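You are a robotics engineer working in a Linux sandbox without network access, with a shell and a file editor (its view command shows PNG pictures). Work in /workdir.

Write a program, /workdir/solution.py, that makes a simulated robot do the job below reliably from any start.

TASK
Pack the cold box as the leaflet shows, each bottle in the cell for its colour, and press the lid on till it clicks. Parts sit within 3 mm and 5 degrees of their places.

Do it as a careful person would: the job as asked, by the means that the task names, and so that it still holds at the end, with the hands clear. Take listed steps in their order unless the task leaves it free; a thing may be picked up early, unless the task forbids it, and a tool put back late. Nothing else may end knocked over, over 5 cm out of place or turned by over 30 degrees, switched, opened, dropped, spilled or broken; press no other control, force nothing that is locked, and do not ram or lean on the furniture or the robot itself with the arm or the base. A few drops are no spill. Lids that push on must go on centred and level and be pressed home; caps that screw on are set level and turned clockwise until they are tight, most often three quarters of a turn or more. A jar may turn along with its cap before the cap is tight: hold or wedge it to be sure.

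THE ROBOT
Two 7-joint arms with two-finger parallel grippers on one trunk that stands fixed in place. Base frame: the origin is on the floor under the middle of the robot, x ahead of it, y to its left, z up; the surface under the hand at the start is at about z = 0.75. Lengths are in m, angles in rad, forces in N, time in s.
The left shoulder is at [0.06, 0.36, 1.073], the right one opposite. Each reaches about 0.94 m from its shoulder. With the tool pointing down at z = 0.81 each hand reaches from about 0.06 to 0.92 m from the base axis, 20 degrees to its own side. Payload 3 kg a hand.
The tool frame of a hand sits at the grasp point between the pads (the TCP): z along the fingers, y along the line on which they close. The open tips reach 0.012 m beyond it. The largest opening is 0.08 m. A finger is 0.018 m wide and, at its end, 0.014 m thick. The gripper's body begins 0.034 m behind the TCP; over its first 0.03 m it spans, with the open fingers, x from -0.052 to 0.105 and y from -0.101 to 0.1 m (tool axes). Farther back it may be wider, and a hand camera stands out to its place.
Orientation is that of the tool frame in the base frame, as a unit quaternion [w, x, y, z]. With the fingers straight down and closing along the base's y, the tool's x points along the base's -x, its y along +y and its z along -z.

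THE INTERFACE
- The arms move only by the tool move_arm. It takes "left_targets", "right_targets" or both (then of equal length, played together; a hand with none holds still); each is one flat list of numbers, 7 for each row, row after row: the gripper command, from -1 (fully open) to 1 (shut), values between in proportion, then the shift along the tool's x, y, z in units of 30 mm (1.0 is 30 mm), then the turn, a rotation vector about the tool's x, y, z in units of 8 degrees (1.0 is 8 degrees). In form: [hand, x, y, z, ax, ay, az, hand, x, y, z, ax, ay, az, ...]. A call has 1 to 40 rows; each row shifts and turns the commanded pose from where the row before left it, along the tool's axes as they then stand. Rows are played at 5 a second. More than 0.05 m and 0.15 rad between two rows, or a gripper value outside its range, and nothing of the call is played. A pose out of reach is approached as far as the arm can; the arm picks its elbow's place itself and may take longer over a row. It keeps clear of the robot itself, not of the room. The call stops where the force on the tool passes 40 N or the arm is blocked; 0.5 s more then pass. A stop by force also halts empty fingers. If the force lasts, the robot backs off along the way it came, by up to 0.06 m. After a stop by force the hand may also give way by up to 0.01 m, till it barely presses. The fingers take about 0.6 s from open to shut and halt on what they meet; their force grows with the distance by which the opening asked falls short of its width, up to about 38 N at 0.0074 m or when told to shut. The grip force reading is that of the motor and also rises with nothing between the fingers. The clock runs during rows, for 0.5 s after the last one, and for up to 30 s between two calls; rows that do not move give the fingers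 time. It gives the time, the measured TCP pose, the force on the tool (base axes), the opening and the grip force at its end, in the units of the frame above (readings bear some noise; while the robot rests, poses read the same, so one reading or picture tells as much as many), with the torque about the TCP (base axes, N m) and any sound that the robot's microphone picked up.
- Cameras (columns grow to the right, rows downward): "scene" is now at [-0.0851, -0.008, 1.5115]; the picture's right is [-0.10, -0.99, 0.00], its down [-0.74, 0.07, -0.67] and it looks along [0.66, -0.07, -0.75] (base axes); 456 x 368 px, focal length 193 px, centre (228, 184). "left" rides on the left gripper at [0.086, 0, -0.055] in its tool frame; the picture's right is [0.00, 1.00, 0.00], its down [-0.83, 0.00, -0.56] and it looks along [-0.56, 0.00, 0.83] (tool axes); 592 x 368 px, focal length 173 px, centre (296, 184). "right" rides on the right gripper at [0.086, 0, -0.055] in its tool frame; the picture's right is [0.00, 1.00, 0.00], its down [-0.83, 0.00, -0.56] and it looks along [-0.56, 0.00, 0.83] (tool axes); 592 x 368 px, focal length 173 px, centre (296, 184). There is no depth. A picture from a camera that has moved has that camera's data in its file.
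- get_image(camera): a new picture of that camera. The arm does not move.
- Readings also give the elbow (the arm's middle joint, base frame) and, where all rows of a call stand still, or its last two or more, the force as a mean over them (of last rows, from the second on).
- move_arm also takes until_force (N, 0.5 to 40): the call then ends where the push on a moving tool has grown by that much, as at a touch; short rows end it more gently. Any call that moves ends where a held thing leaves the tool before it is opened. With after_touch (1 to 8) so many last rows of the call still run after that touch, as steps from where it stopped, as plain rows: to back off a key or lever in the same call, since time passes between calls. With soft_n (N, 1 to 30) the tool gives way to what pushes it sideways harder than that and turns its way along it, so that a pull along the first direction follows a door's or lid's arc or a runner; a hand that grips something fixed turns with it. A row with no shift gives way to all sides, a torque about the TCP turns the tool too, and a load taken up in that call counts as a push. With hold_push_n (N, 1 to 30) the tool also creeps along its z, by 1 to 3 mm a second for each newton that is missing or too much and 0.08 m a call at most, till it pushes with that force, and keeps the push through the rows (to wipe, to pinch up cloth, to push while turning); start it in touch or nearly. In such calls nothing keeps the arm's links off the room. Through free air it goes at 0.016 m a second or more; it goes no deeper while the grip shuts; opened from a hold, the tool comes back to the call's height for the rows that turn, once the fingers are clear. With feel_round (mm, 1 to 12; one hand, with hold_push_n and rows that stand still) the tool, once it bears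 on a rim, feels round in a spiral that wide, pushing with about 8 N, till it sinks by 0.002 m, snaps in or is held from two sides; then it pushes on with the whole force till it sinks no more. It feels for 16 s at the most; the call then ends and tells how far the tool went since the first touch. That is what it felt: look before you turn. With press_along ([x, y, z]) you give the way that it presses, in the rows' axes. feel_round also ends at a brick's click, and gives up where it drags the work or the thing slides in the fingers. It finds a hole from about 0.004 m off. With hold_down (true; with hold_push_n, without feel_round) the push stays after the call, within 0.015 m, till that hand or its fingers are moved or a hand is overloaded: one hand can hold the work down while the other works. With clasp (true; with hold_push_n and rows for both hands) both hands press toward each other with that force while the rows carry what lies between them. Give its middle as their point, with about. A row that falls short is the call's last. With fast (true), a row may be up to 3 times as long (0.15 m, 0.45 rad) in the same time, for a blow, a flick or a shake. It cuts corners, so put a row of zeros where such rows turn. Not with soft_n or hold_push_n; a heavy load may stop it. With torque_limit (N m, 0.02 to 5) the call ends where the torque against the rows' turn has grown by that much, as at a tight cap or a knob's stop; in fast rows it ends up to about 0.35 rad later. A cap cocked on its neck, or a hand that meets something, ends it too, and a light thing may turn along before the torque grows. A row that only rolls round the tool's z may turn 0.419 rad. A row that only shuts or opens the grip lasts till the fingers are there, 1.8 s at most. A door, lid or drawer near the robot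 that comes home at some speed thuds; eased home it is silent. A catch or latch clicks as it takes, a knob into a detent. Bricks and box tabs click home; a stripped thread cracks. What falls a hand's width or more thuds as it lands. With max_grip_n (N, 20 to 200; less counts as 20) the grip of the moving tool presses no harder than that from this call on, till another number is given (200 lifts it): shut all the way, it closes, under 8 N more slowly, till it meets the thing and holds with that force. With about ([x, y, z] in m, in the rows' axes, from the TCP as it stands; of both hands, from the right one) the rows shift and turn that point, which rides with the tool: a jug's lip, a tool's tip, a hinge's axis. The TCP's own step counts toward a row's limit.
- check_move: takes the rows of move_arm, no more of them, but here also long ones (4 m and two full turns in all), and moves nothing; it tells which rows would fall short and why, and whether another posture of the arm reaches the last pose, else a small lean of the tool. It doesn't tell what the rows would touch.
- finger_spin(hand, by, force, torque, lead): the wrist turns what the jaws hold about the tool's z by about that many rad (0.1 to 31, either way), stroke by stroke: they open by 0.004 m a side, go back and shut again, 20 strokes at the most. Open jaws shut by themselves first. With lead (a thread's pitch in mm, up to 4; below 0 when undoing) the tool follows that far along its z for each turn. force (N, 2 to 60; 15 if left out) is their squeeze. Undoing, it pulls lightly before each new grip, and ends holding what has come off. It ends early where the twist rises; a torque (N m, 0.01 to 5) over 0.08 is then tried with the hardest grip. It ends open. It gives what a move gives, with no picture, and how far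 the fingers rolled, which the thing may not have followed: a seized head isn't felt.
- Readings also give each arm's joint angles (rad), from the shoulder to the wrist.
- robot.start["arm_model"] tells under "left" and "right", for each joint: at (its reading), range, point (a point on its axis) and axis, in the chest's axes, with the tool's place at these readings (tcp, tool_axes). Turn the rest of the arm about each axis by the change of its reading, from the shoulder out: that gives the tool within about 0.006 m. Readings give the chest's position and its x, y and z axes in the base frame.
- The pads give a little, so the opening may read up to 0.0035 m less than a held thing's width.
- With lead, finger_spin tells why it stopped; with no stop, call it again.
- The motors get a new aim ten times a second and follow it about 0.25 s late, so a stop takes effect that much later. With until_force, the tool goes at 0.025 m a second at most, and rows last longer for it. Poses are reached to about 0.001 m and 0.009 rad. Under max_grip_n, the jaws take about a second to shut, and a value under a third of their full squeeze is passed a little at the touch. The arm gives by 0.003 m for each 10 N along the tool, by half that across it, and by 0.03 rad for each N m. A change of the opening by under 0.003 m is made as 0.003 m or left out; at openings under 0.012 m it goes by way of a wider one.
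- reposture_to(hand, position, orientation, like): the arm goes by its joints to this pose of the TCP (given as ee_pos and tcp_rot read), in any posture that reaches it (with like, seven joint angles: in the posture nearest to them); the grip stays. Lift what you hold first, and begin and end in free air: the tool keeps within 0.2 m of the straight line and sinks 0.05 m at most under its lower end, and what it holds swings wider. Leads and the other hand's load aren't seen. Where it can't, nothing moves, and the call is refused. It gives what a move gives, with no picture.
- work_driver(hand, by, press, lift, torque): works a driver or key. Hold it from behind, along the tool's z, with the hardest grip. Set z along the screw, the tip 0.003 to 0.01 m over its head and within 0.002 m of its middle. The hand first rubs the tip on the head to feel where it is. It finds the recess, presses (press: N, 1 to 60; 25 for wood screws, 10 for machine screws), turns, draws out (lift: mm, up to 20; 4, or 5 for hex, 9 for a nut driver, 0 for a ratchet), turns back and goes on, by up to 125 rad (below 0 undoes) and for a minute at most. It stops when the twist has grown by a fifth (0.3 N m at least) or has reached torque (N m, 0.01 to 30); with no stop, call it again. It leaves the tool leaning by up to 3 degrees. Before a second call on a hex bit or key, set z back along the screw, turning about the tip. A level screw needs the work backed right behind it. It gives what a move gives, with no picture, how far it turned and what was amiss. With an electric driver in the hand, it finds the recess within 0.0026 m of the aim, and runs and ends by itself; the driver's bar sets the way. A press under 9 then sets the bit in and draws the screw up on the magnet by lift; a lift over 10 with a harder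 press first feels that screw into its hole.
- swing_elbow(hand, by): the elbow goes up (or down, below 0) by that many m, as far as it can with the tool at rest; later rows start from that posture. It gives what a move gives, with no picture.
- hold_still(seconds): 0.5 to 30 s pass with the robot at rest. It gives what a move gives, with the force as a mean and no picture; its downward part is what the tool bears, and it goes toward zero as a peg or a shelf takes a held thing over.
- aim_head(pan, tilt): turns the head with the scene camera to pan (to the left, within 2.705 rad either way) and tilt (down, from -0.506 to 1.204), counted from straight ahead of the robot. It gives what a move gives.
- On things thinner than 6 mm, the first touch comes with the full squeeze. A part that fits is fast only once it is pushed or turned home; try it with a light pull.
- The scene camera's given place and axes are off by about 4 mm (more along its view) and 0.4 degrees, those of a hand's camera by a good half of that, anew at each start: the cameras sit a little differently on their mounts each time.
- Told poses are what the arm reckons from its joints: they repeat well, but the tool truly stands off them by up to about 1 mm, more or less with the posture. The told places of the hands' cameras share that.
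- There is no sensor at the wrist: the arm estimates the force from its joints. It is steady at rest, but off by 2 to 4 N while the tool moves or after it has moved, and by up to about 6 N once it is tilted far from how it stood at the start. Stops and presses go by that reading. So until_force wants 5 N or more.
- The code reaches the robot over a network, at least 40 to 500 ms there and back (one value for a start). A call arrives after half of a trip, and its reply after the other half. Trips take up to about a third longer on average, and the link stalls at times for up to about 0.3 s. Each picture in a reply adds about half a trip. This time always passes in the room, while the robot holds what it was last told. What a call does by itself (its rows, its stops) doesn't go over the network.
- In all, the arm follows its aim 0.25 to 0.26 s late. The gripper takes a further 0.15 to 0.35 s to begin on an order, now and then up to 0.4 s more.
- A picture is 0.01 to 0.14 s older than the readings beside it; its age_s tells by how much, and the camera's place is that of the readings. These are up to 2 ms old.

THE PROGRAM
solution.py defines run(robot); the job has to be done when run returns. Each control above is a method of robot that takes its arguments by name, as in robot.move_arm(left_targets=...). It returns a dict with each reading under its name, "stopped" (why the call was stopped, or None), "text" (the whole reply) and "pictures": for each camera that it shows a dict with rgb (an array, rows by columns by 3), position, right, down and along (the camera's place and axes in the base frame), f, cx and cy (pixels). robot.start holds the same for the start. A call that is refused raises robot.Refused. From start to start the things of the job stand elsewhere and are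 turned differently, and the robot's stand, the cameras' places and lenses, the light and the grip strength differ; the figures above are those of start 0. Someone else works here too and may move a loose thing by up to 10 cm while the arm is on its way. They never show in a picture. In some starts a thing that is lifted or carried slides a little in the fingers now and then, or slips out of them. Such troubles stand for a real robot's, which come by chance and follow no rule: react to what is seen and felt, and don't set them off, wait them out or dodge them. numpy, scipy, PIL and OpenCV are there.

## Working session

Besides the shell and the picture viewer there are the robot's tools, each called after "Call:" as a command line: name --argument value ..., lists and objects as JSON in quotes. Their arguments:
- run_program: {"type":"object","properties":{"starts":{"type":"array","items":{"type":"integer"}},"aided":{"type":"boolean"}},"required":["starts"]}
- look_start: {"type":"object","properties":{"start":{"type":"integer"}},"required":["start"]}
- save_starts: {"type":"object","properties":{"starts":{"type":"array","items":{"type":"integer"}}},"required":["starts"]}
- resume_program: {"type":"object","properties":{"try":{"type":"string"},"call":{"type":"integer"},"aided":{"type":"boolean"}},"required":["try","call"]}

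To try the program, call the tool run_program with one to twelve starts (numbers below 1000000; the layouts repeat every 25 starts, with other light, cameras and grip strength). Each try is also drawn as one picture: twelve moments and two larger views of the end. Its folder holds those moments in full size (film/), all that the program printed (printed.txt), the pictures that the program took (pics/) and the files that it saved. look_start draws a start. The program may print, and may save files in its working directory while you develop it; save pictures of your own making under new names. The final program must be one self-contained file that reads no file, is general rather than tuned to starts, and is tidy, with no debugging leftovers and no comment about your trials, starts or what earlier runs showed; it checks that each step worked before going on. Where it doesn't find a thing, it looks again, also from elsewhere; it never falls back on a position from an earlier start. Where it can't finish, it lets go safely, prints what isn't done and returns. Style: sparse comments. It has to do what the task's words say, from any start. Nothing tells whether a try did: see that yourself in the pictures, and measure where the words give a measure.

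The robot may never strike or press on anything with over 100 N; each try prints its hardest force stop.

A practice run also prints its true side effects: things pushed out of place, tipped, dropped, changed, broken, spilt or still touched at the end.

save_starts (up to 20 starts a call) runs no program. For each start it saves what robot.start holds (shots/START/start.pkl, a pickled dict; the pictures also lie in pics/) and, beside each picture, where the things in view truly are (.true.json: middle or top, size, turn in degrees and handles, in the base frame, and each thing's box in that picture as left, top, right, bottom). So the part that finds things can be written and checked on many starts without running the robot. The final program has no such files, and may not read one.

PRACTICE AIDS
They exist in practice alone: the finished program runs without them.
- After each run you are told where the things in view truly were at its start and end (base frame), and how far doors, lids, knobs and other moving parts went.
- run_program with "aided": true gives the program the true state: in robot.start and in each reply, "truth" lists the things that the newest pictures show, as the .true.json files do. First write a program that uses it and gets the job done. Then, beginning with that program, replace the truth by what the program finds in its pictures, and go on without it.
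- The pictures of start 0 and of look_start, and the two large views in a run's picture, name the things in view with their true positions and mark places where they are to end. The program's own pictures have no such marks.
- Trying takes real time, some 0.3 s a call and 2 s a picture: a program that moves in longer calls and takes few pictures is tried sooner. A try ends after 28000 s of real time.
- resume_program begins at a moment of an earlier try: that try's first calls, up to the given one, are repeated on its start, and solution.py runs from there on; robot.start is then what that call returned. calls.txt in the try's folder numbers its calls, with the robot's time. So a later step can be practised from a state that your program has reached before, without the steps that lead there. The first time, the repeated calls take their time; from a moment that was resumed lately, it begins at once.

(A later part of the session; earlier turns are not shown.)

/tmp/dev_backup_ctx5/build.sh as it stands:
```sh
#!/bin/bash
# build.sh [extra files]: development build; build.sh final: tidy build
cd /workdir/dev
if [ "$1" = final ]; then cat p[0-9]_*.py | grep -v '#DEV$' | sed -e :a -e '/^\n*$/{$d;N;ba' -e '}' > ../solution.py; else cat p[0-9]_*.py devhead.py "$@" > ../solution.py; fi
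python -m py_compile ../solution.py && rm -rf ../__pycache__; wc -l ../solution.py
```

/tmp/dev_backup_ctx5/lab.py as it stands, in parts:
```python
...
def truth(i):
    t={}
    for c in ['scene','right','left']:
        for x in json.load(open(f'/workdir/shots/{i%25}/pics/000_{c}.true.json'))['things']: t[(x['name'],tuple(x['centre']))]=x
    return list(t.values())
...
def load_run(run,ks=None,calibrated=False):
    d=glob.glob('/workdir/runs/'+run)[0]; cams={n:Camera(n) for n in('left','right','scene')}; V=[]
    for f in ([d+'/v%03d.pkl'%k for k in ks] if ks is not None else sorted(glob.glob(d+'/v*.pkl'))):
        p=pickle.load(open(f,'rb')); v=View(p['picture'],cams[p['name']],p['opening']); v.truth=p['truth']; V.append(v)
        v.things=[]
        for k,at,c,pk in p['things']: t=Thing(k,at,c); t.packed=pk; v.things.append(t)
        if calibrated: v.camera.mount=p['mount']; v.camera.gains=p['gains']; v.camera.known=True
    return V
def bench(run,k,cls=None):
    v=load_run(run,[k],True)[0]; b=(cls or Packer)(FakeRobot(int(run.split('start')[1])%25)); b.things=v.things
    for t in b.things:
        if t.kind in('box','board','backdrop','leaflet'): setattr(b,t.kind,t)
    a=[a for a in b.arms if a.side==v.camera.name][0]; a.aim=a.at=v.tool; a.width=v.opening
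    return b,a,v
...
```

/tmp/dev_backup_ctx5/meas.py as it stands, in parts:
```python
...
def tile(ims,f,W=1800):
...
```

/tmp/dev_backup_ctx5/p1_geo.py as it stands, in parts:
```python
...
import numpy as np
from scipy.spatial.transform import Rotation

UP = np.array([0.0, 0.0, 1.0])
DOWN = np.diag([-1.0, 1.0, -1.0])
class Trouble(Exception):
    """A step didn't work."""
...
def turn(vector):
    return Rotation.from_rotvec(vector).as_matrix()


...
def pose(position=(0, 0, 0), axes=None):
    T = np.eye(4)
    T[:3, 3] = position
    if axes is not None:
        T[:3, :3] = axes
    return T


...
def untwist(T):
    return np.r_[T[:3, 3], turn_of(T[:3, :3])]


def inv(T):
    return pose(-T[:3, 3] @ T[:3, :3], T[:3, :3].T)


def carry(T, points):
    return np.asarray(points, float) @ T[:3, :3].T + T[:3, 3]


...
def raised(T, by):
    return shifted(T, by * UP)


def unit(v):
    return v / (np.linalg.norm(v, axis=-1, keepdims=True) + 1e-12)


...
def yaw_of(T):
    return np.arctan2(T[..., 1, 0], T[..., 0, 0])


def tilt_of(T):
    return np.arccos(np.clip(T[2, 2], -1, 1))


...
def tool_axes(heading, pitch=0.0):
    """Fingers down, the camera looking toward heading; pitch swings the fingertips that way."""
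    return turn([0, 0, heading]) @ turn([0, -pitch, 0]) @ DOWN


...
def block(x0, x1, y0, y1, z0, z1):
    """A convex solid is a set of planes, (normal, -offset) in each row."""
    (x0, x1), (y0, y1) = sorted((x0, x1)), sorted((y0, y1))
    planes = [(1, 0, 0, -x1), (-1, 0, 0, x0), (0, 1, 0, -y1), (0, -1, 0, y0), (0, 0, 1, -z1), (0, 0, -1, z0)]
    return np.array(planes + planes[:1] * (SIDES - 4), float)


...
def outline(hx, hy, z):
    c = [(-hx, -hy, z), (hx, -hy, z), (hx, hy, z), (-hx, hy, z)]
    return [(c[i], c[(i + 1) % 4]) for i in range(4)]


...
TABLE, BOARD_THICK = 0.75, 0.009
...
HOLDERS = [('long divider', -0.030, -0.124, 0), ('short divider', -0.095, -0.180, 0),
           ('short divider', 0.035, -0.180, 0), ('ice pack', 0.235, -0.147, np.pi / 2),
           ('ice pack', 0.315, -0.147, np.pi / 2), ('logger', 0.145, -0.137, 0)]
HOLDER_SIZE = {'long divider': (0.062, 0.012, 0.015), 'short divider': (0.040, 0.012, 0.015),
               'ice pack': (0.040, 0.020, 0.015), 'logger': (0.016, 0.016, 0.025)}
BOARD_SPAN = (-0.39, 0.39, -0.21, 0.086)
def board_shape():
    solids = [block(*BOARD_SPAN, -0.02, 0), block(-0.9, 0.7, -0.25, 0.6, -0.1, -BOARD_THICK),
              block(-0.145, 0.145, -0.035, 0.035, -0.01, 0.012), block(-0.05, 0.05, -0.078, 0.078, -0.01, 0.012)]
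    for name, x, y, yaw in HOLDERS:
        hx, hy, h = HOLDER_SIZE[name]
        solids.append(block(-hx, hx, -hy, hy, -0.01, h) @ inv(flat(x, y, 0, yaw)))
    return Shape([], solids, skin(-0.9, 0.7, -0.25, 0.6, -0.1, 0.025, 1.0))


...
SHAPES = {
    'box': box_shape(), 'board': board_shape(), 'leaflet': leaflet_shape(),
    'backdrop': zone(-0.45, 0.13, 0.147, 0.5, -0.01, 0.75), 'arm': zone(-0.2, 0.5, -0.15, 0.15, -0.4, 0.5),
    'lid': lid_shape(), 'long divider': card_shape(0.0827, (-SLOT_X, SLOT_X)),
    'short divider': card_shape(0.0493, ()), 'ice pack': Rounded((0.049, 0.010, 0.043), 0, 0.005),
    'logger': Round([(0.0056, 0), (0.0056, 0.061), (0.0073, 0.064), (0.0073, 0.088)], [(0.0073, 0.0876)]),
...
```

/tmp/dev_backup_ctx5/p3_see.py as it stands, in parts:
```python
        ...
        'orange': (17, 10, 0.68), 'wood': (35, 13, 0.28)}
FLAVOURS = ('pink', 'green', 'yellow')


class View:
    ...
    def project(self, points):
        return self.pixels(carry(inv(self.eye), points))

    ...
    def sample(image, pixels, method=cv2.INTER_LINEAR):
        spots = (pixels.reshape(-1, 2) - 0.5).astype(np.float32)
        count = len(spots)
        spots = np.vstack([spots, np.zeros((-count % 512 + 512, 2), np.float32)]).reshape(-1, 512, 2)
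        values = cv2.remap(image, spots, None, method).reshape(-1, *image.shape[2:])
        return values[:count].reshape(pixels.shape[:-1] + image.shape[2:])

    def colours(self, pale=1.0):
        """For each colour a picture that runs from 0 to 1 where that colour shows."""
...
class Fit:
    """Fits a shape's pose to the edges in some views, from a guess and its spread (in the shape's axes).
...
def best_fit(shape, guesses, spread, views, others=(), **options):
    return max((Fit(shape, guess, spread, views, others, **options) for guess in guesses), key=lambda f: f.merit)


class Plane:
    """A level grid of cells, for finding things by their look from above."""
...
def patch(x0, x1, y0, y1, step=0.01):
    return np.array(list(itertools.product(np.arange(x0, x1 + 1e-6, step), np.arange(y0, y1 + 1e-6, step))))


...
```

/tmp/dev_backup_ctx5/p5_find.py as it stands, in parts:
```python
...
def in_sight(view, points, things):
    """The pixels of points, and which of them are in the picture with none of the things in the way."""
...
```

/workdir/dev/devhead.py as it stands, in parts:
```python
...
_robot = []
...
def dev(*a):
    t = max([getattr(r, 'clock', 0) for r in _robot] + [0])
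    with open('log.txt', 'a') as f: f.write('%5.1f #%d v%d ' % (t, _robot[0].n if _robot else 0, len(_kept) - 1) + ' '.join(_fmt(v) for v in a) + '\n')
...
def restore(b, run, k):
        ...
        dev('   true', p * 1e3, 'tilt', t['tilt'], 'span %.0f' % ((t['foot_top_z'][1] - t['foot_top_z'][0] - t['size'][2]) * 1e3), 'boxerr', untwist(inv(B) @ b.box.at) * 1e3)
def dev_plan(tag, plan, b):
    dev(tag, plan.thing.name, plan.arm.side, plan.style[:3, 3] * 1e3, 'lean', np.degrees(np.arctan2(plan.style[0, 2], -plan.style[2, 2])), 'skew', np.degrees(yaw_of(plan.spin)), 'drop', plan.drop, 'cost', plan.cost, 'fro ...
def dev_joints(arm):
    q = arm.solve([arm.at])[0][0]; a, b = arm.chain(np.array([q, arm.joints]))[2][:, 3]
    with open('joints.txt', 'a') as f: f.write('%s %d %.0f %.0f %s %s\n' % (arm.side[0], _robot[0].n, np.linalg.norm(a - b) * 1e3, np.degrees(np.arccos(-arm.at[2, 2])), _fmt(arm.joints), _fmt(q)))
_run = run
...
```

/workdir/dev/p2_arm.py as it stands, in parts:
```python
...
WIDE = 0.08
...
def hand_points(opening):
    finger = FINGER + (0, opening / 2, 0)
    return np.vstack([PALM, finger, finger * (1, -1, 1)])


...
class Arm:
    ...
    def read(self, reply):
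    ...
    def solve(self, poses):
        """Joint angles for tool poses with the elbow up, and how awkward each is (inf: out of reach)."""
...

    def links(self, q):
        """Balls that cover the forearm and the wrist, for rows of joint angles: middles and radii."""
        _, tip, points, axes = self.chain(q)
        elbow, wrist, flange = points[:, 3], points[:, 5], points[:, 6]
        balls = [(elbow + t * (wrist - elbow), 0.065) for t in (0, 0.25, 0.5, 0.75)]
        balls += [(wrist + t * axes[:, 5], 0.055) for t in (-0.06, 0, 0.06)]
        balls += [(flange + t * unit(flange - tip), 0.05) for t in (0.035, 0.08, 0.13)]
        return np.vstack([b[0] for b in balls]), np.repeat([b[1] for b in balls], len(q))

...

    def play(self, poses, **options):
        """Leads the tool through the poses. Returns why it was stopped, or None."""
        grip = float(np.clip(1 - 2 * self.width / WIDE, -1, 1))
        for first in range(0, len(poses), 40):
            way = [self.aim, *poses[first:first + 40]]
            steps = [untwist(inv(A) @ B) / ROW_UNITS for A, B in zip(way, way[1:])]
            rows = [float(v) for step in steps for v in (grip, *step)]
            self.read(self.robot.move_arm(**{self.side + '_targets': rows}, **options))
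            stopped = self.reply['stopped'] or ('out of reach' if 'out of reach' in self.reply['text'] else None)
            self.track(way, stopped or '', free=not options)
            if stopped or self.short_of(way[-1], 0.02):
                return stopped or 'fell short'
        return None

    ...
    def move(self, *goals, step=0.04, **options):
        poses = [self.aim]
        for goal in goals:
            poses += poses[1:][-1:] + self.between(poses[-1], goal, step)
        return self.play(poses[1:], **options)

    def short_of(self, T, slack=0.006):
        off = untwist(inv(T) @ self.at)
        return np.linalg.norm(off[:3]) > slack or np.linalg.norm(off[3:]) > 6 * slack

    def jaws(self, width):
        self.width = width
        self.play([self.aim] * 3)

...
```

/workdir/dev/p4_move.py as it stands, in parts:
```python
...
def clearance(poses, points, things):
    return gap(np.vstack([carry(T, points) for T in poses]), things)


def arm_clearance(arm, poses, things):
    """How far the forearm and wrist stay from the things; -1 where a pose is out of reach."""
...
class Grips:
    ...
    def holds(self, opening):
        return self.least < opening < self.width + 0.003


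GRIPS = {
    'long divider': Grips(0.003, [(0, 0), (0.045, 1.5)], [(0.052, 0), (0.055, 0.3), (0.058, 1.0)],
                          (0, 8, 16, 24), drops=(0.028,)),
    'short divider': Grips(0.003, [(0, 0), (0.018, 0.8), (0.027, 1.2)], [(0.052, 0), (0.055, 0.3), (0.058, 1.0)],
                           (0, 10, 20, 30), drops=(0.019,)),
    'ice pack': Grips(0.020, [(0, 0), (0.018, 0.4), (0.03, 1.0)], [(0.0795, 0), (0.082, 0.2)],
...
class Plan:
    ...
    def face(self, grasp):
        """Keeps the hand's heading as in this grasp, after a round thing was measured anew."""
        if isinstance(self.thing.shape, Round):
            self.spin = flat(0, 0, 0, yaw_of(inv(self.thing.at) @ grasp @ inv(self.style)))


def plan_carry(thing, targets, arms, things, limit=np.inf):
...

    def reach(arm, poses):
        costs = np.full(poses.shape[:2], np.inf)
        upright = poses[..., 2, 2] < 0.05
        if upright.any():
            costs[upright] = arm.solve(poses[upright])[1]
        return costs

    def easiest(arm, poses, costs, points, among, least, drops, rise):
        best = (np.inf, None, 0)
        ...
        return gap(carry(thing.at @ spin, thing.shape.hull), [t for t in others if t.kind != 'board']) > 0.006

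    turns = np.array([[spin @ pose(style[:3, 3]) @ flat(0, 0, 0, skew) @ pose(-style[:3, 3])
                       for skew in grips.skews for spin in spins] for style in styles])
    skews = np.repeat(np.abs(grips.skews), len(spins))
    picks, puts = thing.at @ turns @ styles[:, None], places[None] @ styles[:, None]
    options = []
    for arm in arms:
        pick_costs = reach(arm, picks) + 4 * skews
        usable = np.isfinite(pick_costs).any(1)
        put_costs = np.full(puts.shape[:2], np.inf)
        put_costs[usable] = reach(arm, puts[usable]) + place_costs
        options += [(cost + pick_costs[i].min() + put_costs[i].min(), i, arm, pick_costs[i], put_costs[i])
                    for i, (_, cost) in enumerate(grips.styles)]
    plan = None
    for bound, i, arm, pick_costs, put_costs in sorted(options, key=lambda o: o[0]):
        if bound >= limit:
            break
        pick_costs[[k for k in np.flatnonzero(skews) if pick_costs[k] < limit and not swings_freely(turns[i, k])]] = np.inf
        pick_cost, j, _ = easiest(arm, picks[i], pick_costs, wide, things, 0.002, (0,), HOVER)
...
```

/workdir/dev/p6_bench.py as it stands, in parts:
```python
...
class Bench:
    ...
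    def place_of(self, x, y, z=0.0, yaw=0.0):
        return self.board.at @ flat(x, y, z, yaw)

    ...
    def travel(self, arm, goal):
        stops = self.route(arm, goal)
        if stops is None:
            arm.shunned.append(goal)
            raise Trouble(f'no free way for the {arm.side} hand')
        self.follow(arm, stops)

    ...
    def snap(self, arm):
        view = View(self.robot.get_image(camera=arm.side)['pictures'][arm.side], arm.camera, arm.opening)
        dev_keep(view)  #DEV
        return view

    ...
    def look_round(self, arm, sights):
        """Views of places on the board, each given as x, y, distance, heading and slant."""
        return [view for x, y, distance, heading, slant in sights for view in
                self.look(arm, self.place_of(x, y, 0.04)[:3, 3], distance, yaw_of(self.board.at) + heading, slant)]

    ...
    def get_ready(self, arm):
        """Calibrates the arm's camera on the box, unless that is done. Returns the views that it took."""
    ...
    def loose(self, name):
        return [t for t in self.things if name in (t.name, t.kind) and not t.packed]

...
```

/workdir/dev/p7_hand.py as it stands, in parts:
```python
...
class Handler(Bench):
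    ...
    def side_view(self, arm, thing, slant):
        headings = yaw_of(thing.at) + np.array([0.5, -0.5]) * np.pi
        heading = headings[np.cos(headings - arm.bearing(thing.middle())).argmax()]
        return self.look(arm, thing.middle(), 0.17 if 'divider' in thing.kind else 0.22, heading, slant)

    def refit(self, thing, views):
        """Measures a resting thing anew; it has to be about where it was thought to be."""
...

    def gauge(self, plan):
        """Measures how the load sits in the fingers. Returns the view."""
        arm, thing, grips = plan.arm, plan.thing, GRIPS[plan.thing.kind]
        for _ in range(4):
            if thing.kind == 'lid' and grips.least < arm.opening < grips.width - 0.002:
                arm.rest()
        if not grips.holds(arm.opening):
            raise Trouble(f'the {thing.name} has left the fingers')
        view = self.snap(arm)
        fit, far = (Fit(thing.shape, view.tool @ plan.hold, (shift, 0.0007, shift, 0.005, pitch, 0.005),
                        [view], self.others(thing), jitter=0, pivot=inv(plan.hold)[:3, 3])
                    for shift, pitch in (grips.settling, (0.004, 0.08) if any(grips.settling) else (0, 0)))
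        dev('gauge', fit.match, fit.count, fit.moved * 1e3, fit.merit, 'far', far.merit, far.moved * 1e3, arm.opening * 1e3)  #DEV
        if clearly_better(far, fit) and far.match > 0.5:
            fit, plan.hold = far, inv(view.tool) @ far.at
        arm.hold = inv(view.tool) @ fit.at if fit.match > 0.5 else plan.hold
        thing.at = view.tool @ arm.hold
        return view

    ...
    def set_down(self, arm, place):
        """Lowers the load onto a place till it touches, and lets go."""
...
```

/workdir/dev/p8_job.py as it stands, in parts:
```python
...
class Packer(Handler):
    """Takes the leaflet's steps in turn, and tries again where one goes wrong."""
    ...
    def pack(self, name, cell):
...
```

```bash
cd /workdir/dev; cat > t18.py <<'E'
from lab import *
ims=[]
for run,ks in (('025_start33',[38,39]),('025_start36',[38,39])):
    V=load_run(run,ks,True)
    for v in V:
        box=[t for t in v.things if t.kind=='board'][0]
        T=v.truth['things'] if isinstance(v.truth,dict) else v.truth
        for t in T:
            if 'pack' in t['name']: print(run,(carry(inv(box.at),t['centre'])*1e3).round(),t['yaw']-np.degrees(yaw_of(box.at)).round(),t['tilt'],t['foot_top_z'],t['size'])
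        ims.append(np.clip(v.rgb[::-1,::-1,::-1],0,255).astype(np.uint8))
cv2.imwrite('/workdir/v/a.png',np.vstack([np.hstack(ims[:2]),np.hstack(ims[2:])]))
E
python t18.py
```

```text
025_start33 [-109.   -0.   59.] 0.0 0 [0.775, 0.861] [0.02, 0.098, 0.086]
025_start33 [ 281. -146.   26.] 3.0 90 [0.775, 0.795] [0.02, 0.098, 0.086]
025_start33 [  0. -61.   8.] 0.0 0 [0.75, 0.784] [0.78, 0.296, 0.034]
025_start33 [-109.   -0.   59.] 0.0 0 [0.775, 0.861] [0.02, 0.098, 0.086]
025_start33 [ 281. -146.   26.] 3.0 90 [0.775, 0.795] [0.02, 0.098, 0.086]
025_start33 [  0. -61.   8.] 0.0 0 [0.75, 0.784] [0.78, 0.296, 0.034]
025_start36 [ 202. -146.   29.] 0.0 82 [0.772, 0.804] [0.02, 0.098, 0.086]
025_start36 [-105.   -0.   59.] 180.0 0 [0.775, 0.861] [0.02, 0.098, 0.086]
025_start36 [  0. -62.   8.] 0.0 0 [0.75, 0.784] [0.78, 0.296, 0.034]
025_start36 [ 202. -146.   29.] 0.0 82 [0.772, 0.804] [0.02, 0.098, 0.086]
025_start36 [-105.   -0.   59.] 180.0 0 [0.775, 0.861] [0.02, 0.098, 0.086]
025_start36 [  0. -62.   8.] 0.0 0 [0.75, 0.784] [0.78, 0.296, 0.034]
```

View /workdir/v/a.png

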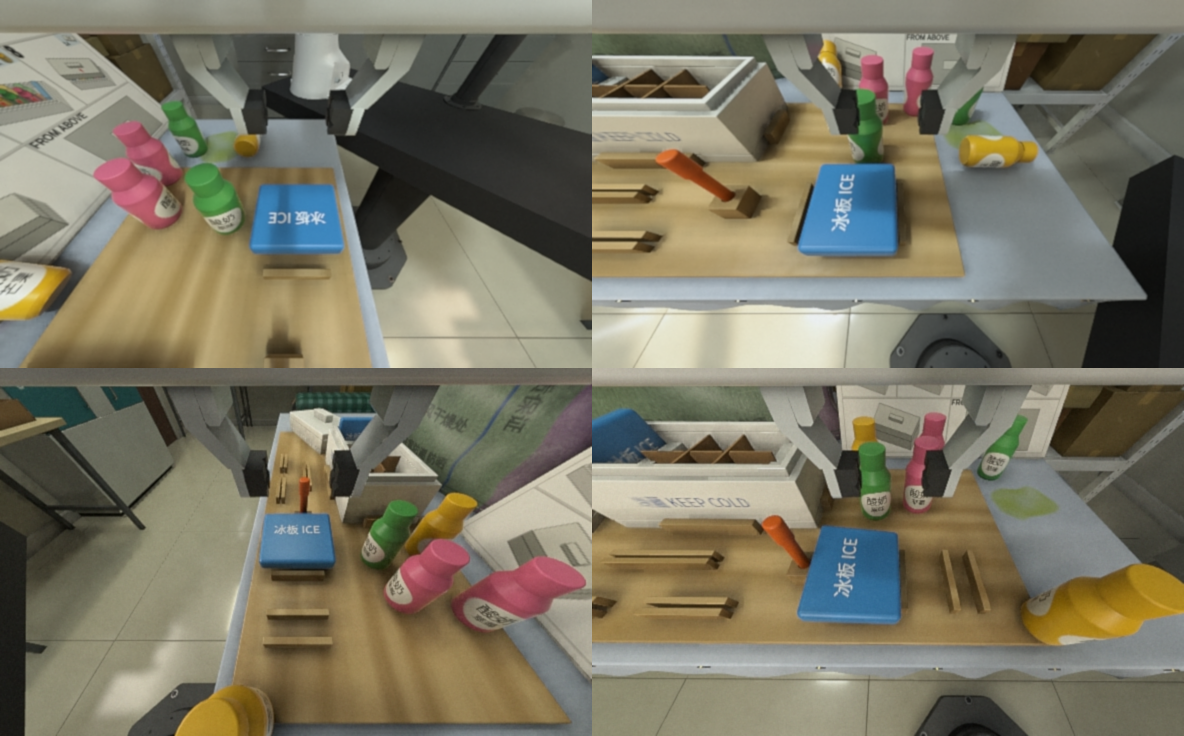

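```bash
cd /workdir/dev; python - <<'E'
s=open('p5_find.py').read()
s=s.rstrip('\n')+'''


def silhouette_search(shape, middle, views, masks, things):
    """The pose near a point in which the shape's bounding block covers most of the colour and little else."""
    random, half = np.random.default_rng(0), np.ptp(shape.hull, axis=0) / 2
    sheaves = []
    for view, mask in zip(views, masks):
        eye = view.eye[:3, 3]
        across = np.linalg.svd((middle - eye)[None])[2][1:]
        spots = middle + 0.03 * unit(eye - middle) + patch(-0.075, 0.075, -0.075, 0.075, 0.003 + half.min() / 8) @ across
        pixels, seen = in_sight(view, spots, things)
        votes = View.sample(mask, pixels)
        counted = (votes > 0) | (votes < 0) & seen
        sheaves.append((eye, (spots - eye)[counted].astype(np.float32), votes[counted]))

    def score(places, axes):
        total = 0
        for eye, rays, votes in sheaves:
            start = np.einsum('nij,ni->nj', axes, eye - places).astype(np.float32)[..., None]
            slow = 1 / (axes.transpose(0, 2, 1).astype(np.float32) @ rays.T + 1e-9)
            cross, depth = -start * slow, half[:, None].astype(np.float32) * np.abs(slow)
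            total = total + ((cross - depth).max(1) < (cross + depth).min(1)) @ votes
        return total

    places, axes = middle + 0.012 * random.normal(size=(900, 3)), Rotation.random(900, random_state=0).as_matrix()
    for size, kept in zip(np.geomspace(1, 0.08, 12), np.geomspace(30, 1, 12).astype(int)):
        best = np.tile(np.argsort(-score(places, axes))[:kept], 240 // kept)
        steps = size * random.normal(size=(len(best), 6)) * (np.arange(len(best)) >= kept)[:, None]
        places, axes = places[best] + 0.009 * steps[:, :3], axes[best] @ turn(0.25 * steps[:, 3:])
    return pose(places[0], axes[0]) @ pose(-shape.middle)


def find_fallen(kind, board, views, things):
    """The fit of an ice pack or the logger that may have come to rest in any way; or None."""
    shape, masks = SHAPES[kind], []
    for view in views:
        masks.append(2 * cv2.morphologyEx(view.colours()[TINTS[kind]], cv2.MORPH_CLOSE, np.ones((3, 3))) - view.usable)
        for twin in (t for t in things if t.kind == kind):
            pixels, seen = in_sight(view, carry(twin.at, shape.hull), [t for t in things if t is not twin])
            if seen.any():
                cv2.fillConvexPoly(masks[-1], cv2.convexHull(pixels[seen].round().astype(np.int32)), 0)
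    plane, heights = Plane(board.at, -0.6, 0.7, -0.27, 0.25, 0.006), np.arange(0, 0.13, 0.006)
    points = np.stack([plane.points(z) for z in heights])
    votes = np.array([View.sample(mask, view.project(points)) for view, mask in zip(views, masks)])
    likely = np.maximum(votes, 0).sum(0) > 1.2
    votes = votes[:, likely] * [in_sight(view, points[likely], things)[1] for view in views]
    volume = np.zeros(likely.shape)
    volume[likely] = np.maximum(0, votes.sum(0) / (np.abs(votes).sum(0) + 0.7)) ** 3
    volume = gaussian_filter(volume, 3, mode='constant')
    if not volume.any():
        return None
    T = silhouette_search(shape, points.reshape(-1, 3)[volume.argmax()], views, masks, things)
    quarters = (0, 2) if kind == 'logger' else (0, 1)
    guesses = [T @ pose(shape.middle, turn([0, k * np.pi / 2, 0])) @ pose(-shape.middle) for k in quarters]
    fit = best_fit(shape, guesses, (0.004, 0.003, 0.004, 0.06, 0.06, 0.06), views, things)
    return Fit(shape, fit.at, (0.002, 0.002, 0.002, 0.03, 0.03, 0.03), views, things)

'''
open('p5_find.py','w').write(s)
s=open('p3_see.py').read()
s=s.replace("FLAVOURS = ('pink', 'green', 'yellow')\n","FLAVOURS = ('pink', 'green', 'yellow')\nTINTS = {'ice pack': 'blue', 'logger': 'orange'}\n")
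open('p3_see.py','w').write(s)
s=open('p1_geo.py').read()
s=s.replace("from scipy.spatial","from scipy.ndimage import gaussian_filter\nfrom scipy.spatial")
open('p1_geo.py','w').write(s)
E
cat > t18.py <<'E'
from lab import *
ims=[]
for run,ks in (('025_start33',[38,39]),('025_start36',[38,39])):
    V=load_run(run,ks,True); th=V[-1].things; board=[t for t in th if t.kind=='board'][0]
    for kind in ('ice pack','logger'):
        others=[t for t in th if t.kind!=kind or t.packed]; t0=time.time()
        f=find_fallen(kind,board,V,others)
        L=inv(board.at)@f.at
        print(run,kind,'%.2f %d %.1fs'%(f.match,f.count,time.time()-t0),(carry(L,SHAPES[kind].middle)*1e3).round(1),L[:3,1].round(2),L[:3,2].round(2))
E
python t18.py
```

```text
025_start33 ice pack 0.97 236 0.4s [ 280.4 -145.3   26.1] [-0.   -0.01 -1.  ] [-1.    0.01  0.  ]Traceback (most recent call last):
  File "/workdir/dev/t18.py", line 8, in <module>
    L=inv(board.at)@f.at
                    ^^^^
AttributeError: 'NoneType' object has no attribute 'at'
```

```bash
cd /workdir/dev; cat > t18.py <<'E'
from lab import *
ims=[]
for run,ks,kinds in (('025_start36',[38,39],['ice pack','logger']),)+tuple((f'025_start{i}',[0,1,2,3,4,5,8],['logger']) for i in (26,27,28,29,30,31,32,33,35,36,38,39)):
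    V=load_run(run,ks,True); th=V[-1].things; board=[t for t in th if t.kind=='board'][0]
    if len(V)>3: V=V[:-1]
    for kind in kinds:
        others=[t for t in th if t.kind!=kind or t.packed]; t0=time.time()
        f=find_fallen(kind,board,V,others)
        if f is None: print(run,kind,None); continue
        L=inv(board.at)@f.at
        print(run,kind,'%.2f %d %.1fs'%(f.match,f.count,time.time()-t0),(carry(L,SHAPES[kind].middle)*1e3).round(1),L[:3,1].round(2),L[:3,2].round(2))
E
python t18.py
```

```text
025_start36 ice pack 0.94 226 0.3s [ 201.5 -146.3   28.9] [0.14 0.   0.99] [ 0.99  0.01 -0.14]
025_start36 logger 0.48 67 0.2s [ 115.1 -111.3   52.1] [ 0.38 -0.39 -0.84] [-0.6   0.59 -0.55]
025_start26 logger 0.93 142 0.9s [ 145.1 -137.4   43.8] [0.2  0.98 0.  ] [-0. -0.  1.]
025_start27 logger 0.91 152 0.5s [ 145.  -136.8   44.7] [-0.1   0.99  0.  ] [-0. -0.  1.]
025_start28 logger 0.92 144 0.7s [ 145.1 -138.3   43.4] [1.   0.01 0.01] [-0.01 -0.    1.  ]
025_start29 logger 0.95 142 0.6s [ 145.6 -137.1   44.4] [ 0.99 -0.1   0.02] [-0.02  0.    1.  ]
025_start30 logger 0.91 117 0.5s [ 145.  -137.4   43.8] [1.   0.02 0.01] [-0.01  0.    1.  ]
025_start31 logger 0.92 154 0.6s [ 145.1 -137.7   43.1] [1.   0.07 0.01] [-0.01 -0.01  1.  ]
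025_start32 logger 0.89 146 0.6s [ 144.8 -137.    43.7] [-1. -0.  0.] [ 0.   -0.01  1.  ]
025_start33 logger 0.94 144 0.6s [ 145.1 -137.4   43.5] [ 1.   -0.04  0.01] [-0.01 -0.    1.  ]
025_start35 logger 0.92 179 0.6s [ 145.  -136.8   43.9] [0.01 1.   0.01] [ 0.   -0.01  1.  ]
025_start36 logger 0.91 106 0.5s [ 145.2 -136.2   44.2] [1.   0.07 0.01] [-0.01  0.    1.  ]
025_start38 logger 0.88 152 0.6s [ 144.9 -137.    43.1] [ 1. -0. -0.] [ 0.   -0.01  1.  ]
025_start39 logger 0.91 157 0.6s [ 144.9 -136.4   44.8] [1.   0.02 0.  ] [-0.   -0.01  1.  ]
```

```bash
cd /workdir/dev; python - <<'E'
s=open('p4_move.py').read()
s=s.rstrip('\n')+'''


class Scoop:
    """A way to take a fallen ice pack by an edge: one finger goes under it at an angle and tips it up.

    The edge is a frame at the pack's middle, with z pointing out through that edge and y out of the upper face.
    """

    def __init__(self, thing, edge, offset, pitch, heading, attack, depth):
        self.thing, self.attack, self.reach = thing, attack, half_across(edge) - 0.005
        self.corner = edge @ pose((offset, -0.005, self.reach))
        self.width = min(WIDE, 0.034 + 0.05 * attack)
        self.style = edge @ pose((offset, 0, self.reach), tool_axes(heading, pitch)) @ pose((0, 0, depth - 0.012))
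        self.cost = (attack / 0.9) ** 2 + ((0.016 - depth) / 0.007) ** 2 + (offset / 0.035) ** 2 + (pitch / 0.8) ** 2
        self.arm = self.target = self.hold = None

    def tool(self, back=0.0, slack=0.0, tipped=0.0):
        """The tool's pose, so far back from the edge and clear of it, when the pack is tipped up by such an angle."""
        swing = 2 * self.reach * np.array([0, 1.15 * np.sin(tipped), 1.3 * (np.cos(tipped) - 1) - 0.1 * np.sin(tipped)])
        aside = pose((0, self.width / 2 - 0.01 - slack, 0))
        return (self.thing.at @ self.corner @ pose(swing, turn([-self.attack, 0, 0])) @ aside
                @ inv(self.corner) @ self.style @ pose((0, 0, -back)))

    def approach(self):
        return [self.tool(back, 0.003 if self.attack else 0.007) for back in np.linspace(0.045, 0, 12)]

    def tipping(self):
        return [self.tool(tipped=angle) for angle in np.arange(0, self.attack, 0.04)]


EDGES = [pose(SHAPES['ice pack'].middle, turn([0, k * np.pi / 2, 0]) @ turn([0, 0, m * np.pi]))
         for k in range(4) for m in range(2)]


def half_across(edge):
    return np.abs(edge[:3, 2]) @ np.ptp(SHAPES['ice pack'].hull, axis=0) / 2


def plan_scoop(pack, holders, arms, things):
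    """The easiest scoop that stands the pack in one of the holders, upright or else on its side; or None."""
    others = [t for t in things if t is not pack]
    on_side = 4 if abs(pack.at[2, 0]) < 0.9 else np.inf
    places = [(T @ pose(half_across(top) * UP) @ inv(top), on_side if abs(top[0, 2]) > 0.5 else 0)
              for T in holders for top in EDGES]
    edges = [edge for edge in EDGES if (pack.at @ edge)[2, 1] > -0.3 and (pack.at @ edge)[2, 2] > -0.5]
    options = []
    for grip in itertools.product(edges, np.linspace(-0.03, 0.03, 5), np.radians((0, 25, -25, 48, -48)), (0, np.pi)):
        scoops = [Scoop(pack, *grip, attack, depth) for attack in np.radians((0, 15, 30, 45, 57, 68))
                  for depth in (0.016, 0.012, 0.009, 0.006)]
        options.append((scoops, np.array([s.approach()[-1] for s in scoops]), np.array([T @ scoops[0].style for T, _ in places])))
    picks, puts = (np.concatenate([option[k] for option in options]) for k in (1, 2))
    ranked = []
    for arm in arms:
        pick_costs, put_costs = (arm.effort(poses).reshape(len(options), -1) for poses in (picks, puts))
        for (scoops, _, poses), pick_cost, put_cost in zip(options, pick_costs, put_costs + [c for _, c in places]):
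            for k in np.argsort(put_cost)[:4]:
                if put_cost[k] < np.inf and clearance([poses[k]], hand_points(0.034), others) > 0.004:
                    ranked += [(s.cost + c + put_cost[k], s, arm, places[k][0]) for s, c in zip(scoops, pick_cost) if c < np.inf]
                    break
    for cost, scoop, arm, place in sorted(ranked, key=lambda o: o[0]):
        points = hand_points(scoop.width)
        if clearance([scoop.tool()], points, others) < 0.0015:
            continue
        way = scoop.approach()[::-2] + scoop.tipping()[::4]
        if (clearance(way[:6], points, things) > 0.0015 and clearance(way, points, others) > 0.0015
                and arm_clearance(arm, way + [place @ scoop.style], others) > 0):
            scoop.arm, scoop.target, scoop.cost = arm, place, cost
            return scoop
    return None

'''
s=s.replace('''    def reach(arm, poses):
        costs = np.full(poses.shape[:2], np.inf)
        upright = poses[..., 2, 2] < 0.05
        if upright.any():
            costs[upright] = arm.solve(poses[upright])[1]
        return costs

''','').replace("reach(arm, picks)","arm.effort(picks)").replace("reach(arm, puts[usable])","arm.effort(puts[usable])")
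open('p4_move.py','w').write(s)
s=open('p2_arm.py').read()
s=s.replace('''    def links(self, q):''','''    def effort(self, poses):
        """How awkward each pose of an array is; fingers that point upward are ruled out."""
        costs = np.full(poses.shape[:-2], np.inf)
        downward = poses[..., 2, 2] < 0.05
        if downward.any():
            costs[downward] = self.solve(poses[downward])[1]
        return costs

    def links(self, q):''')
open('p2_arm.py','w').write(s)
s=open('p1_geo.py').read()
s=s.replace("'ice pack': (0.040, 0.020, 0.015)","'ice pack': (0.031, 0.020, 0.015)")
open('p1_geo.py','w').write(s)
E
cat > t19.py <<'E'
from lab import *
import lab
ims=[]
for run,ks in (('025_start33',[38,39]),('025_start36',[38,39])):
    V=load_run(run,ks,True); b,a,v=bench(run,ks[-1])
    rails=[((x+s*dx,y0,z),(x+s*dx,y1,z)) for x in (.235,.315) for s in (1,-1) for dx in (.011,.018) for y0,y1 in ((-.177,-.117),) for z in (.015,)]
    rails+=[((x+s*.011,y,.015),(x+s*.018,y,.015)) for x in (.235,.315) for s in (1,-1) for y in (-.177,-.117)]
    rails+=[((-.4,-.24,-.009),(.55,-.24,-.009)),((-.39,-.21,0),(.39,-.21,0)),((.39,-.21,0),(.39,0,0))]+[(np.add(p,(.145,-.137,0)),np.add(q,(.145,-.137,0))) for p,q in outline(.016,.016,.025)]
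    for v in V[1:]:
        s=4; im=cv2.resize(np.clip(v.rgb[...,::-1],0,255).astype(np.uint8),None,fx=s,fy=s,interpolation=cv2.INTER_CUBIC)
        for p,q in rails:
            for px in v.project(carry(b.board.at,np.linspace(p,q,int(np.linalg.norm(np.subtract(p,q))/.004)+2)))*s: cv2.circle(im,(int(px[0]),int(px[1])),1,(0,0,255),-1)
        ims.append(im[::-1,::-1][500:1300,200:2000])
cv2.imwrite('/workdir/v/a.png',cv2.resize(np.vstack(ims),None,fx=.75,fy=.75,interpolation=cv2.INTER_AREA))
E
python t19.py
```

```text
(no output)
```

View /workdir/v/a.png

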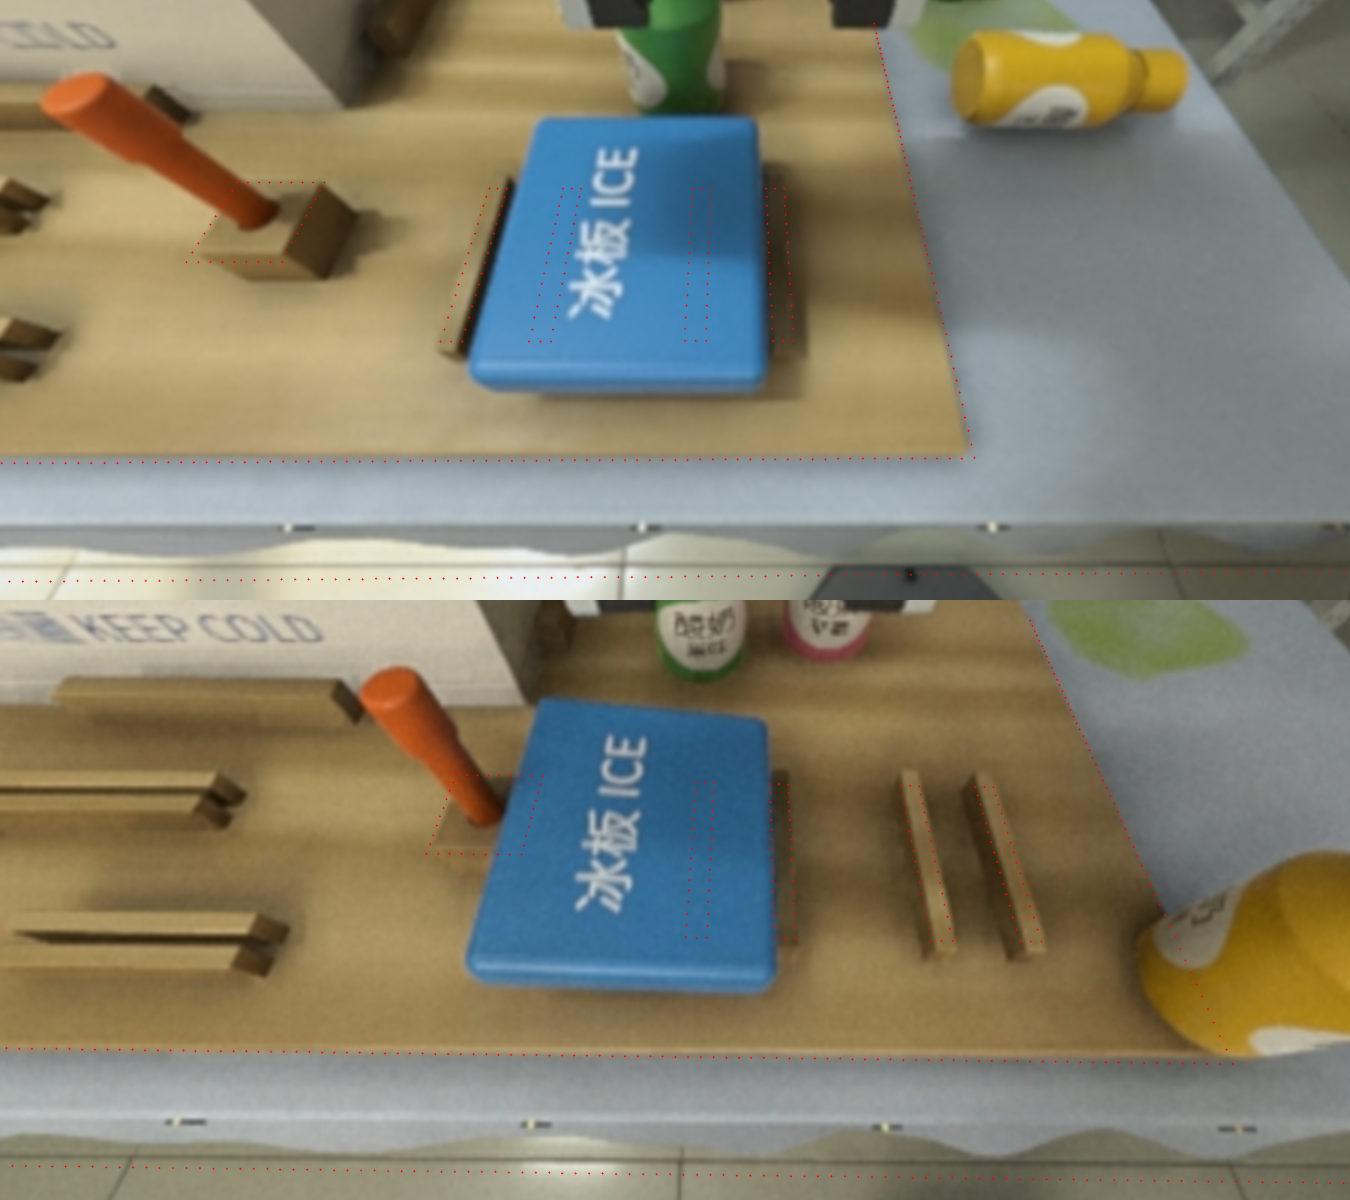

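```bash
cd /workdir/dev; python - <<'E'
s=open('p1_geo.py').read()
s=s.replace("'ice pack': (0.031, 0.020, 0.015), 'logger': (0.016, 0.016, 0.025)","'ice pack': (0.032, 0.018, 0.016), 'logger': (0.015, 0.015, 0.025)")
s=s.replace("block(-0.9, 0.7, -0.25, 0.6, -0.1, -BOARD_THICK)","block(-0.9, 0.7, -0.235, 0.6, -0.1, -BOARD_THICK)")
open('p1_geo.py','w').write(s)
E
cat > t20.py <<'E'
from lab import *
import lab
def show(p,b):
    if p is None: print('  none'); return
    L=inv(b.board.at)@p.tool(); P=inv(b.board.at)@p.target
    print('  ',p.arm.side,'cost %.1f attack %.0f'%(p.cost,np.degrees(p.attack)),'style',(p.style[:3,3]*1e3).round(),p.style[:3,2].round(2),'tcp',(L[:3,3]*1e3).round(),'z',L[:3,2].round(2),'x',L[:3,0].round(2),'to',(carry(P,p.thing.shape.middle)*1e3).round(),P[:3,2].round(1),'putz',(P@p.style)[:3,2].round(2))
if __name__=='__main__':
  for run,ks in (('025_start33',[38,39]),('025_start36',[38,39])):
    V=load_run(run,ks,True); b,a,v=bench(run,ks[-1])
    pack=b.loose('ice pack')[0]
    pack.at=find_fallen('ice pack',b.board,V,b.others(pack)).at
    H=[b.place_of(x,y,0,yaw) for k,x,y,yaw in HOLDERS if k=='ice pack']
    t0=time.time(); p=plan_scoop(pack,H,b.arms,b.things); print(run,time.time()-t0); show(p,b)
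    if p and abs(p.target[2,2])<.5:
        pack.at=p.target; t0=time.time(); p=plan_scoop(pack,H,b.arms,b.things); print(run,time.time()-t0); show(p,b)
E
python t20.py
```

```text
025_start33 3.918018341064453
   right cost 2.8 attack 57 style [-47.   0.  28.] [1. 0. 0.] tcp [ 295. -162.   43.] z [ 0.    0.54 -0.84] x [ 1.   -0.01 -0.  ] to [ 315. -147.   43.] [-0.  0. -1.] putz [-0.  1. -0.]
025_start36 3.014535903930664
   right cost 1.7 attack 15 style [-44.   0.  13.] [1. 0. 0.] tcp [ 174. -186.   46.] z [-0.04  0.97 -0.26] x [-0.99 -0.01  0.14] to [ 315. -147.   43.] [-0.  0. -1.] putz [-0.  1. -0.]
```

```bash
cd /workdir/dev; python - <<'E'
s=open('p2_arm.py').read()
s=s.replace('''    def play(self, poses, **options):
        """Leads the tool through the poses. Returns why it was stopped, or None."""
        grip = float(np.clip(1 - 2 * self.width / WIDE, -1, 1))
''','''    def play(self, poses, width=None, **options):
        """Leads the tool through the poses, and the opening evenly to the width. Returns why it was stopped, or None."""
        widths = np.linspace(self.width, self.width if width is None else width, len(poses) + 1)
        grips, self.width = np.clip(1 - 2 * widths[1:] / WIDE, -1, 1), widths[-1]
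''').replace("rows = [float(v) for step in steps for v in (grip, *step)]","rows = [float(v) for grip, step in zip(grips[first:], steps) for v in (grip, *step)]")
open('p2_arm.py','w').write(s)
s=open('p7_hand.py').read()
s=s.replace('''    def gauge(self, plan):''','''    def scoop(self, plan):
        """Takes up a fallen ice pack."""
        arm, pack = plan.arm, plan.thing
        self.get_ready(arm)
        arm.width = plan.width
        views = self.side_view(arm, pack, 0.7)
        self.travel(arm, plan.approach()[0])
        self.refit(pack, views + [self.snap(arm)])
        way = plan.approach()
        arm.move(way[0])
        arm.play(way, until_force=8)
        dev('under', untwist(inv(way[-1]) @ arm.at) * 1e3, arm.force); self.snap(arm); dev_pack(self)  #DEV
        if arm.short_of(way[-1], 0.004):
            arm.shunned.append(way[-1])
            arm.move(way[0])
            raise Trouble('the finger did not get under the ice pack')
        arm.play(plan.tipping(), until_force=14)
        dev('tipped', untwist(inv(plan.tool(tipped=plan.attack)) @ arm.at) * 1e3, arm.force); self.snap(arm); dev_pack(self)  #DEV
        lower = plan.style[:3, 1] @ plan.corner[:3, 1] * (0.026 - plan.width) / 2
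        arm.play([arm.aim @ pose((0, y, 0)) for y in np.linspace(0, lower, 16)], width=0.026)
        self.snap(arm); dev_pack(self)  #DEV
        arm.jaws(0)
        dev('shut', arm.opening * 1e3, arm.force); self.snap(arm); dev_pack(self)  #DEV
        arm.load, arm.origin, arm.hold = pack, plan.target, inv(plan.style)
        plan.hold = arm.hold
        if arm.move(raised(arm.aim, 0.04), step=0.01) or not GRIPS['ice pack'].holds(arm.opening):
            raise Trouble('the ice pack did not come up')

    def gauge(self, plan):''')
open('p7_hand.py','w').write(s)
s=open('devhead.py').read()
s=s.replace("def dev_plan(","""def dev_pack(b, name='ice pack'):
    T = _robot[0].last_pic.get('truth') or []
    T = T['things'] if isinstance(T, dict) else T
    for t in T:
        if name in t['name'] and abs(t['foot_top_z'][0] - .775) + abs(t['foot_top_z'][1] - .861) > .004: dev('   pack', carry(inv(b.board.at), t['centre']) * 1e3, 'tilt', t['tilt'], 'z', (np.array(t['foot_top_z']) - .759) * 1e3)
def dev_scoop(p, b):
    L = inv(b.board.at) @ p.tool(); P = inv(b.board.at) @ p.target
    dev('SCOOP', p.arm.side, 'cost', p.cost, 'attack', np.degrees(p.attack), 'style', p.style[:3, 3] * 1e3, p.style[:3, 2], 'tcp', L[:3, 3] * 1e3, 'z', L[:3, 2], 'to', carry(P, p.thing.shape.middle) * 1e3, 'putz', (P @ p.style)[:3, 2])
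def dev_plan(""")
s=s.replace("np.linalg.norm(a - b) * 1e3, np.degrees(np.arccos(-arm.at[2, 2]))","np.linalg.norm(a - b) * 1e3, np.degrees(tilt_of(arm.at @ pose(axes=DOWN)))")
open('devhead.py','w').write(s)
E
cat > e10.py <<'E'

def _work(self):
    s=self.robot.start
    run='025_start33' if s['clock']<300 else '025_start36'
    restore(self,run,39)
    arm=self.arms[0]; arm.width=.034
    pack=self.loose('ice pack')[0]
    self.things.remove(pack)
    views=self.look_round(arm,[(.27,-.15,.28,h,.5) for h in (.7,1.57,2.5)])
    fit=find_fallen('ice pack',self.board,views,self.things); dev(fit.match,carry(inv(self.board.at)@fit.at,pack.shape.middle)*1e3); dev_pack(self)
    pack.at=fit.at; self.things.append(pack)
    H=[self.place_of(x,y,0,yaw) for k,x,y,yaw in HOLDERS if k=='ice pack']
    p=plan_scoop(pack,H,self.arms,self.things); dev_scoop(p,self)
    self.scoop(p)
    self.gauge(p); dev_pack(self)
    self.travel(p.arm,raised(p.target,.04)@inv(p.arm.hold))
    self.gauge(p); dev_pack(self)
    self.set_down(p.arm,p.target); self.snap(p.arm); dev_pack(self)
Packer.work=_work
E
./build.sh e10.py; sed -n '130,137p' ../runs/025_start33/calls.txt | cut -c1-120;  sed -n '133,140p' ../runs/025_start36/calls.txt | cut -c1-120
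```

```text
2150 ../solution.py
130 267.4 s hold_still
131 268.9 s move_arm
132 270.7 s move_arm
133 272.3 s move_arm
134 276.2 s move_arm
135 276.5 s get_image
136 280.2 s move_arm
137 280.4 s get_image
133 317.9 s hold_still
134 319.6 s move_arm
135 321.7 s move_arm
136 323.4 s move_arm
137 327.4 s move_arm
138 327.9 s get_image
139 331.6 s move_arm
140 332.1 s get_image
```

Call:
resume_program --try "025_start33" --call 133 --aided true

```text
start 33: the program ran to its end; ended at 328 s after 27 calls; force stops 0; side effects: none; picture: runs/028_start33/film.png
truly, at the start (base frame, m): long divider middle [0.672, 0.148, 0.787], turned -135.0 degrees; short divider middle [0.679, 0.233, 0.787], turned -135.0 degrees; short divider middle [0.587, 0.142, 0.787], turned -135.0 degrees; ice pack middle [0.469, -0.023, 0.802], turned -135.0 degrees; ice pack middle [0.412, -0.08, 0.802], turned -135.0 degrees; pink yoghurt bottle middle [0.524, -0.261, 0.805], turned 16.0 degrees; yellow yoghurt bottle middle [0.369, -0.252, 0.771], turned -46.0 degrees; green yoghurt bottle middle [0.495, -0.123, 0.805], turned 65.0 degrees; yellow yoghurt bottle middle [0.686, -0.197, 0.794], turned -31.0 degrees; green yoghurt bottle middle [0.46, -0.306, 0.796], turned -145.0 degrees; pink yoghurt bottle middle [0.552, -0.19, 0.805], turned 151.0 degrees; temperature logger middle [0.54, 0.033, 0.803], turned -135.0 degrees; cold box lid middle [0.904, 0.325, 0.795], turned 5.0 degrees; cold box leaflet middle [0.659, -0.374, 0.883], turned -135.0 degrees; packing board middle [0.695, 0.083, 0.767], turned -135.0 degrees; cold box middle [0.739, 0.039, 0.801], turned -135.0 degrees
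truly, at the end (base frame, m): long divider middle [0.739, 0.041, 0.803], turned -135.0 degrees; short divider middle [0.756, 0.059, 0.803], turned 135.0 degrees; short divider middle [0.722, 0.023, 0.803], turned 135.0 degrees; ice pack middle [0.815, 0.117, 0.818], turned -135.0 degrees; ice pack middle [0.445, -0.064, 0.785], turned -84.0 degrees; pink yoghurt bottle middle [0.524, -0.261, 0.805], turned 16.0 degrees; yellow yoghurt bottle middle [0.369, -0.252, 0.771], turned -46.0 degrees; green yoghurt bottle middle [0.495, -0.123, 0.805], turned 65.0 degrees; yellow yoghurt bottle middle [0.686, -0.197, 0.794], turned -31.0 degrees; green yoghurt bottle middle [0.46, -0.306, 0.796], turned -145.0 degrees; pink yoghurt bottle middle [0.552, -0.19, 0.805], turned 151.0 degrees; temperature logger middle [0.54, 0.033, 0.803], turned -135.0 degrees; cold box lid middle [0.904, 0.325, 0.795], turned 5.0 degrees; cold box leaflet middle [0.659, -0.374, 0.883], turned -135.0 degrees
Stopped: the ice pack did not come up. Not done: long divider, short divider, short divider, ice pack, ice pack, logger, bottles, lid.
```

```bash
cd /workdir/dev; cut -c1-200 ../runs/028_start33/log.txt; cat mv.py
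```

```text
274.7 #2 v-1 KEY taken 
280.3 #6 v2 0.911 [280.0 -145.1 26.3]
280.3 #6 v2    pack [280.8 -145.8 26.4] tilt 90 z [16.0 36.0]
280.3 #6 v2 SCOOP right cost 2.79 attack 57 style [-47.0 0.0 28.0] [1.0 0.0 0.0] tcp [295.3 -161.1 42.9] z [-0.0 0.5 -0.8] to [315.0 -147.0 43.0] putz [-0.0 1.0 -0.0]
293.0 #8 v2 KEY right joints allow a turn about the tool's z of [2.094, -4.189]
296.1 #11 v4 refit ice pack [95.5 96.5] 246 [-1.5 1.2 0.1 -19.5 2.7 -14.1] 162 164 1
300.7 #13 v4 under [-0.5 -0.4 0.1 -2.8 -4.8 2.9] [-0.8 -1.5 2.4]
300.7 #14 v5    pack [280.8 -145.8 26.4] tilt 90 z [16.0 36.0]
306.8 #15 v5 tipped [-0.3 4.5 -0.6 -2.8 -4.8 2.9] [0.3 -2.4 -0.2]
306.8 #16 v6    pack [280.8 -134.5 26.4] tilt 90 z [16.0 36.0]
311.2 #18 v7    pack [280.8 -134.5 26.4] tilt 90 z [16.0 36.0]
313.3 #19 v7 shut 0 [2.0 -4.0 1.6]
313.3 #20 v8    pack [280.8 -134.5 26.4] tilt 90 z [16.0 36.0]
315.5 #21 v8 FAILED the ice pack did not come up
328.2 #27 v8 STRAIGHTENED right [-5.9 -5.2 -0.1 25.9 -0.0 10.8 0.0]
import sys,pickle,cv2,numpy as np,glob
run,s,cols=sys.argv[1],float(sys.argv[2]),int(sys.argv[3])
d=glob.glob('/workdir/runs/'+run)[0]
fs=[d+'/v%03d.pkl'%int(k) for k in sys.argv[4:]] or sorted(glob.glob(d+'/v*.pkl'))
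ims=[]
for f in fs:
    i=np.ascontiguousarray(pickle.load(open(f,'rb'))['picture']['rgb'][::-1,::-1,::-1]); i=cv2.resize(i,None,fx=s,fy=s,interpolation=cv2.INTER_CUBIC if s>1 else cv2.INTER_AREA)
    cv2.putText(i,f[-7:-4],(3,14),0,.5,(0,0,255),1); ims.append(i)
while len(ims)%cols: ims.append(ims[0]*0)
cv2.imwrite('/workdir/v/a.png',np.vstack([np.hstack(ims[i:i+cols]) for i in range(0,len(ims),cols)]))
```

```bash
cd /workdir/dev; python mv.py 028_start33 1.3 2 4 5 6 7
```

```text
(no output)
```

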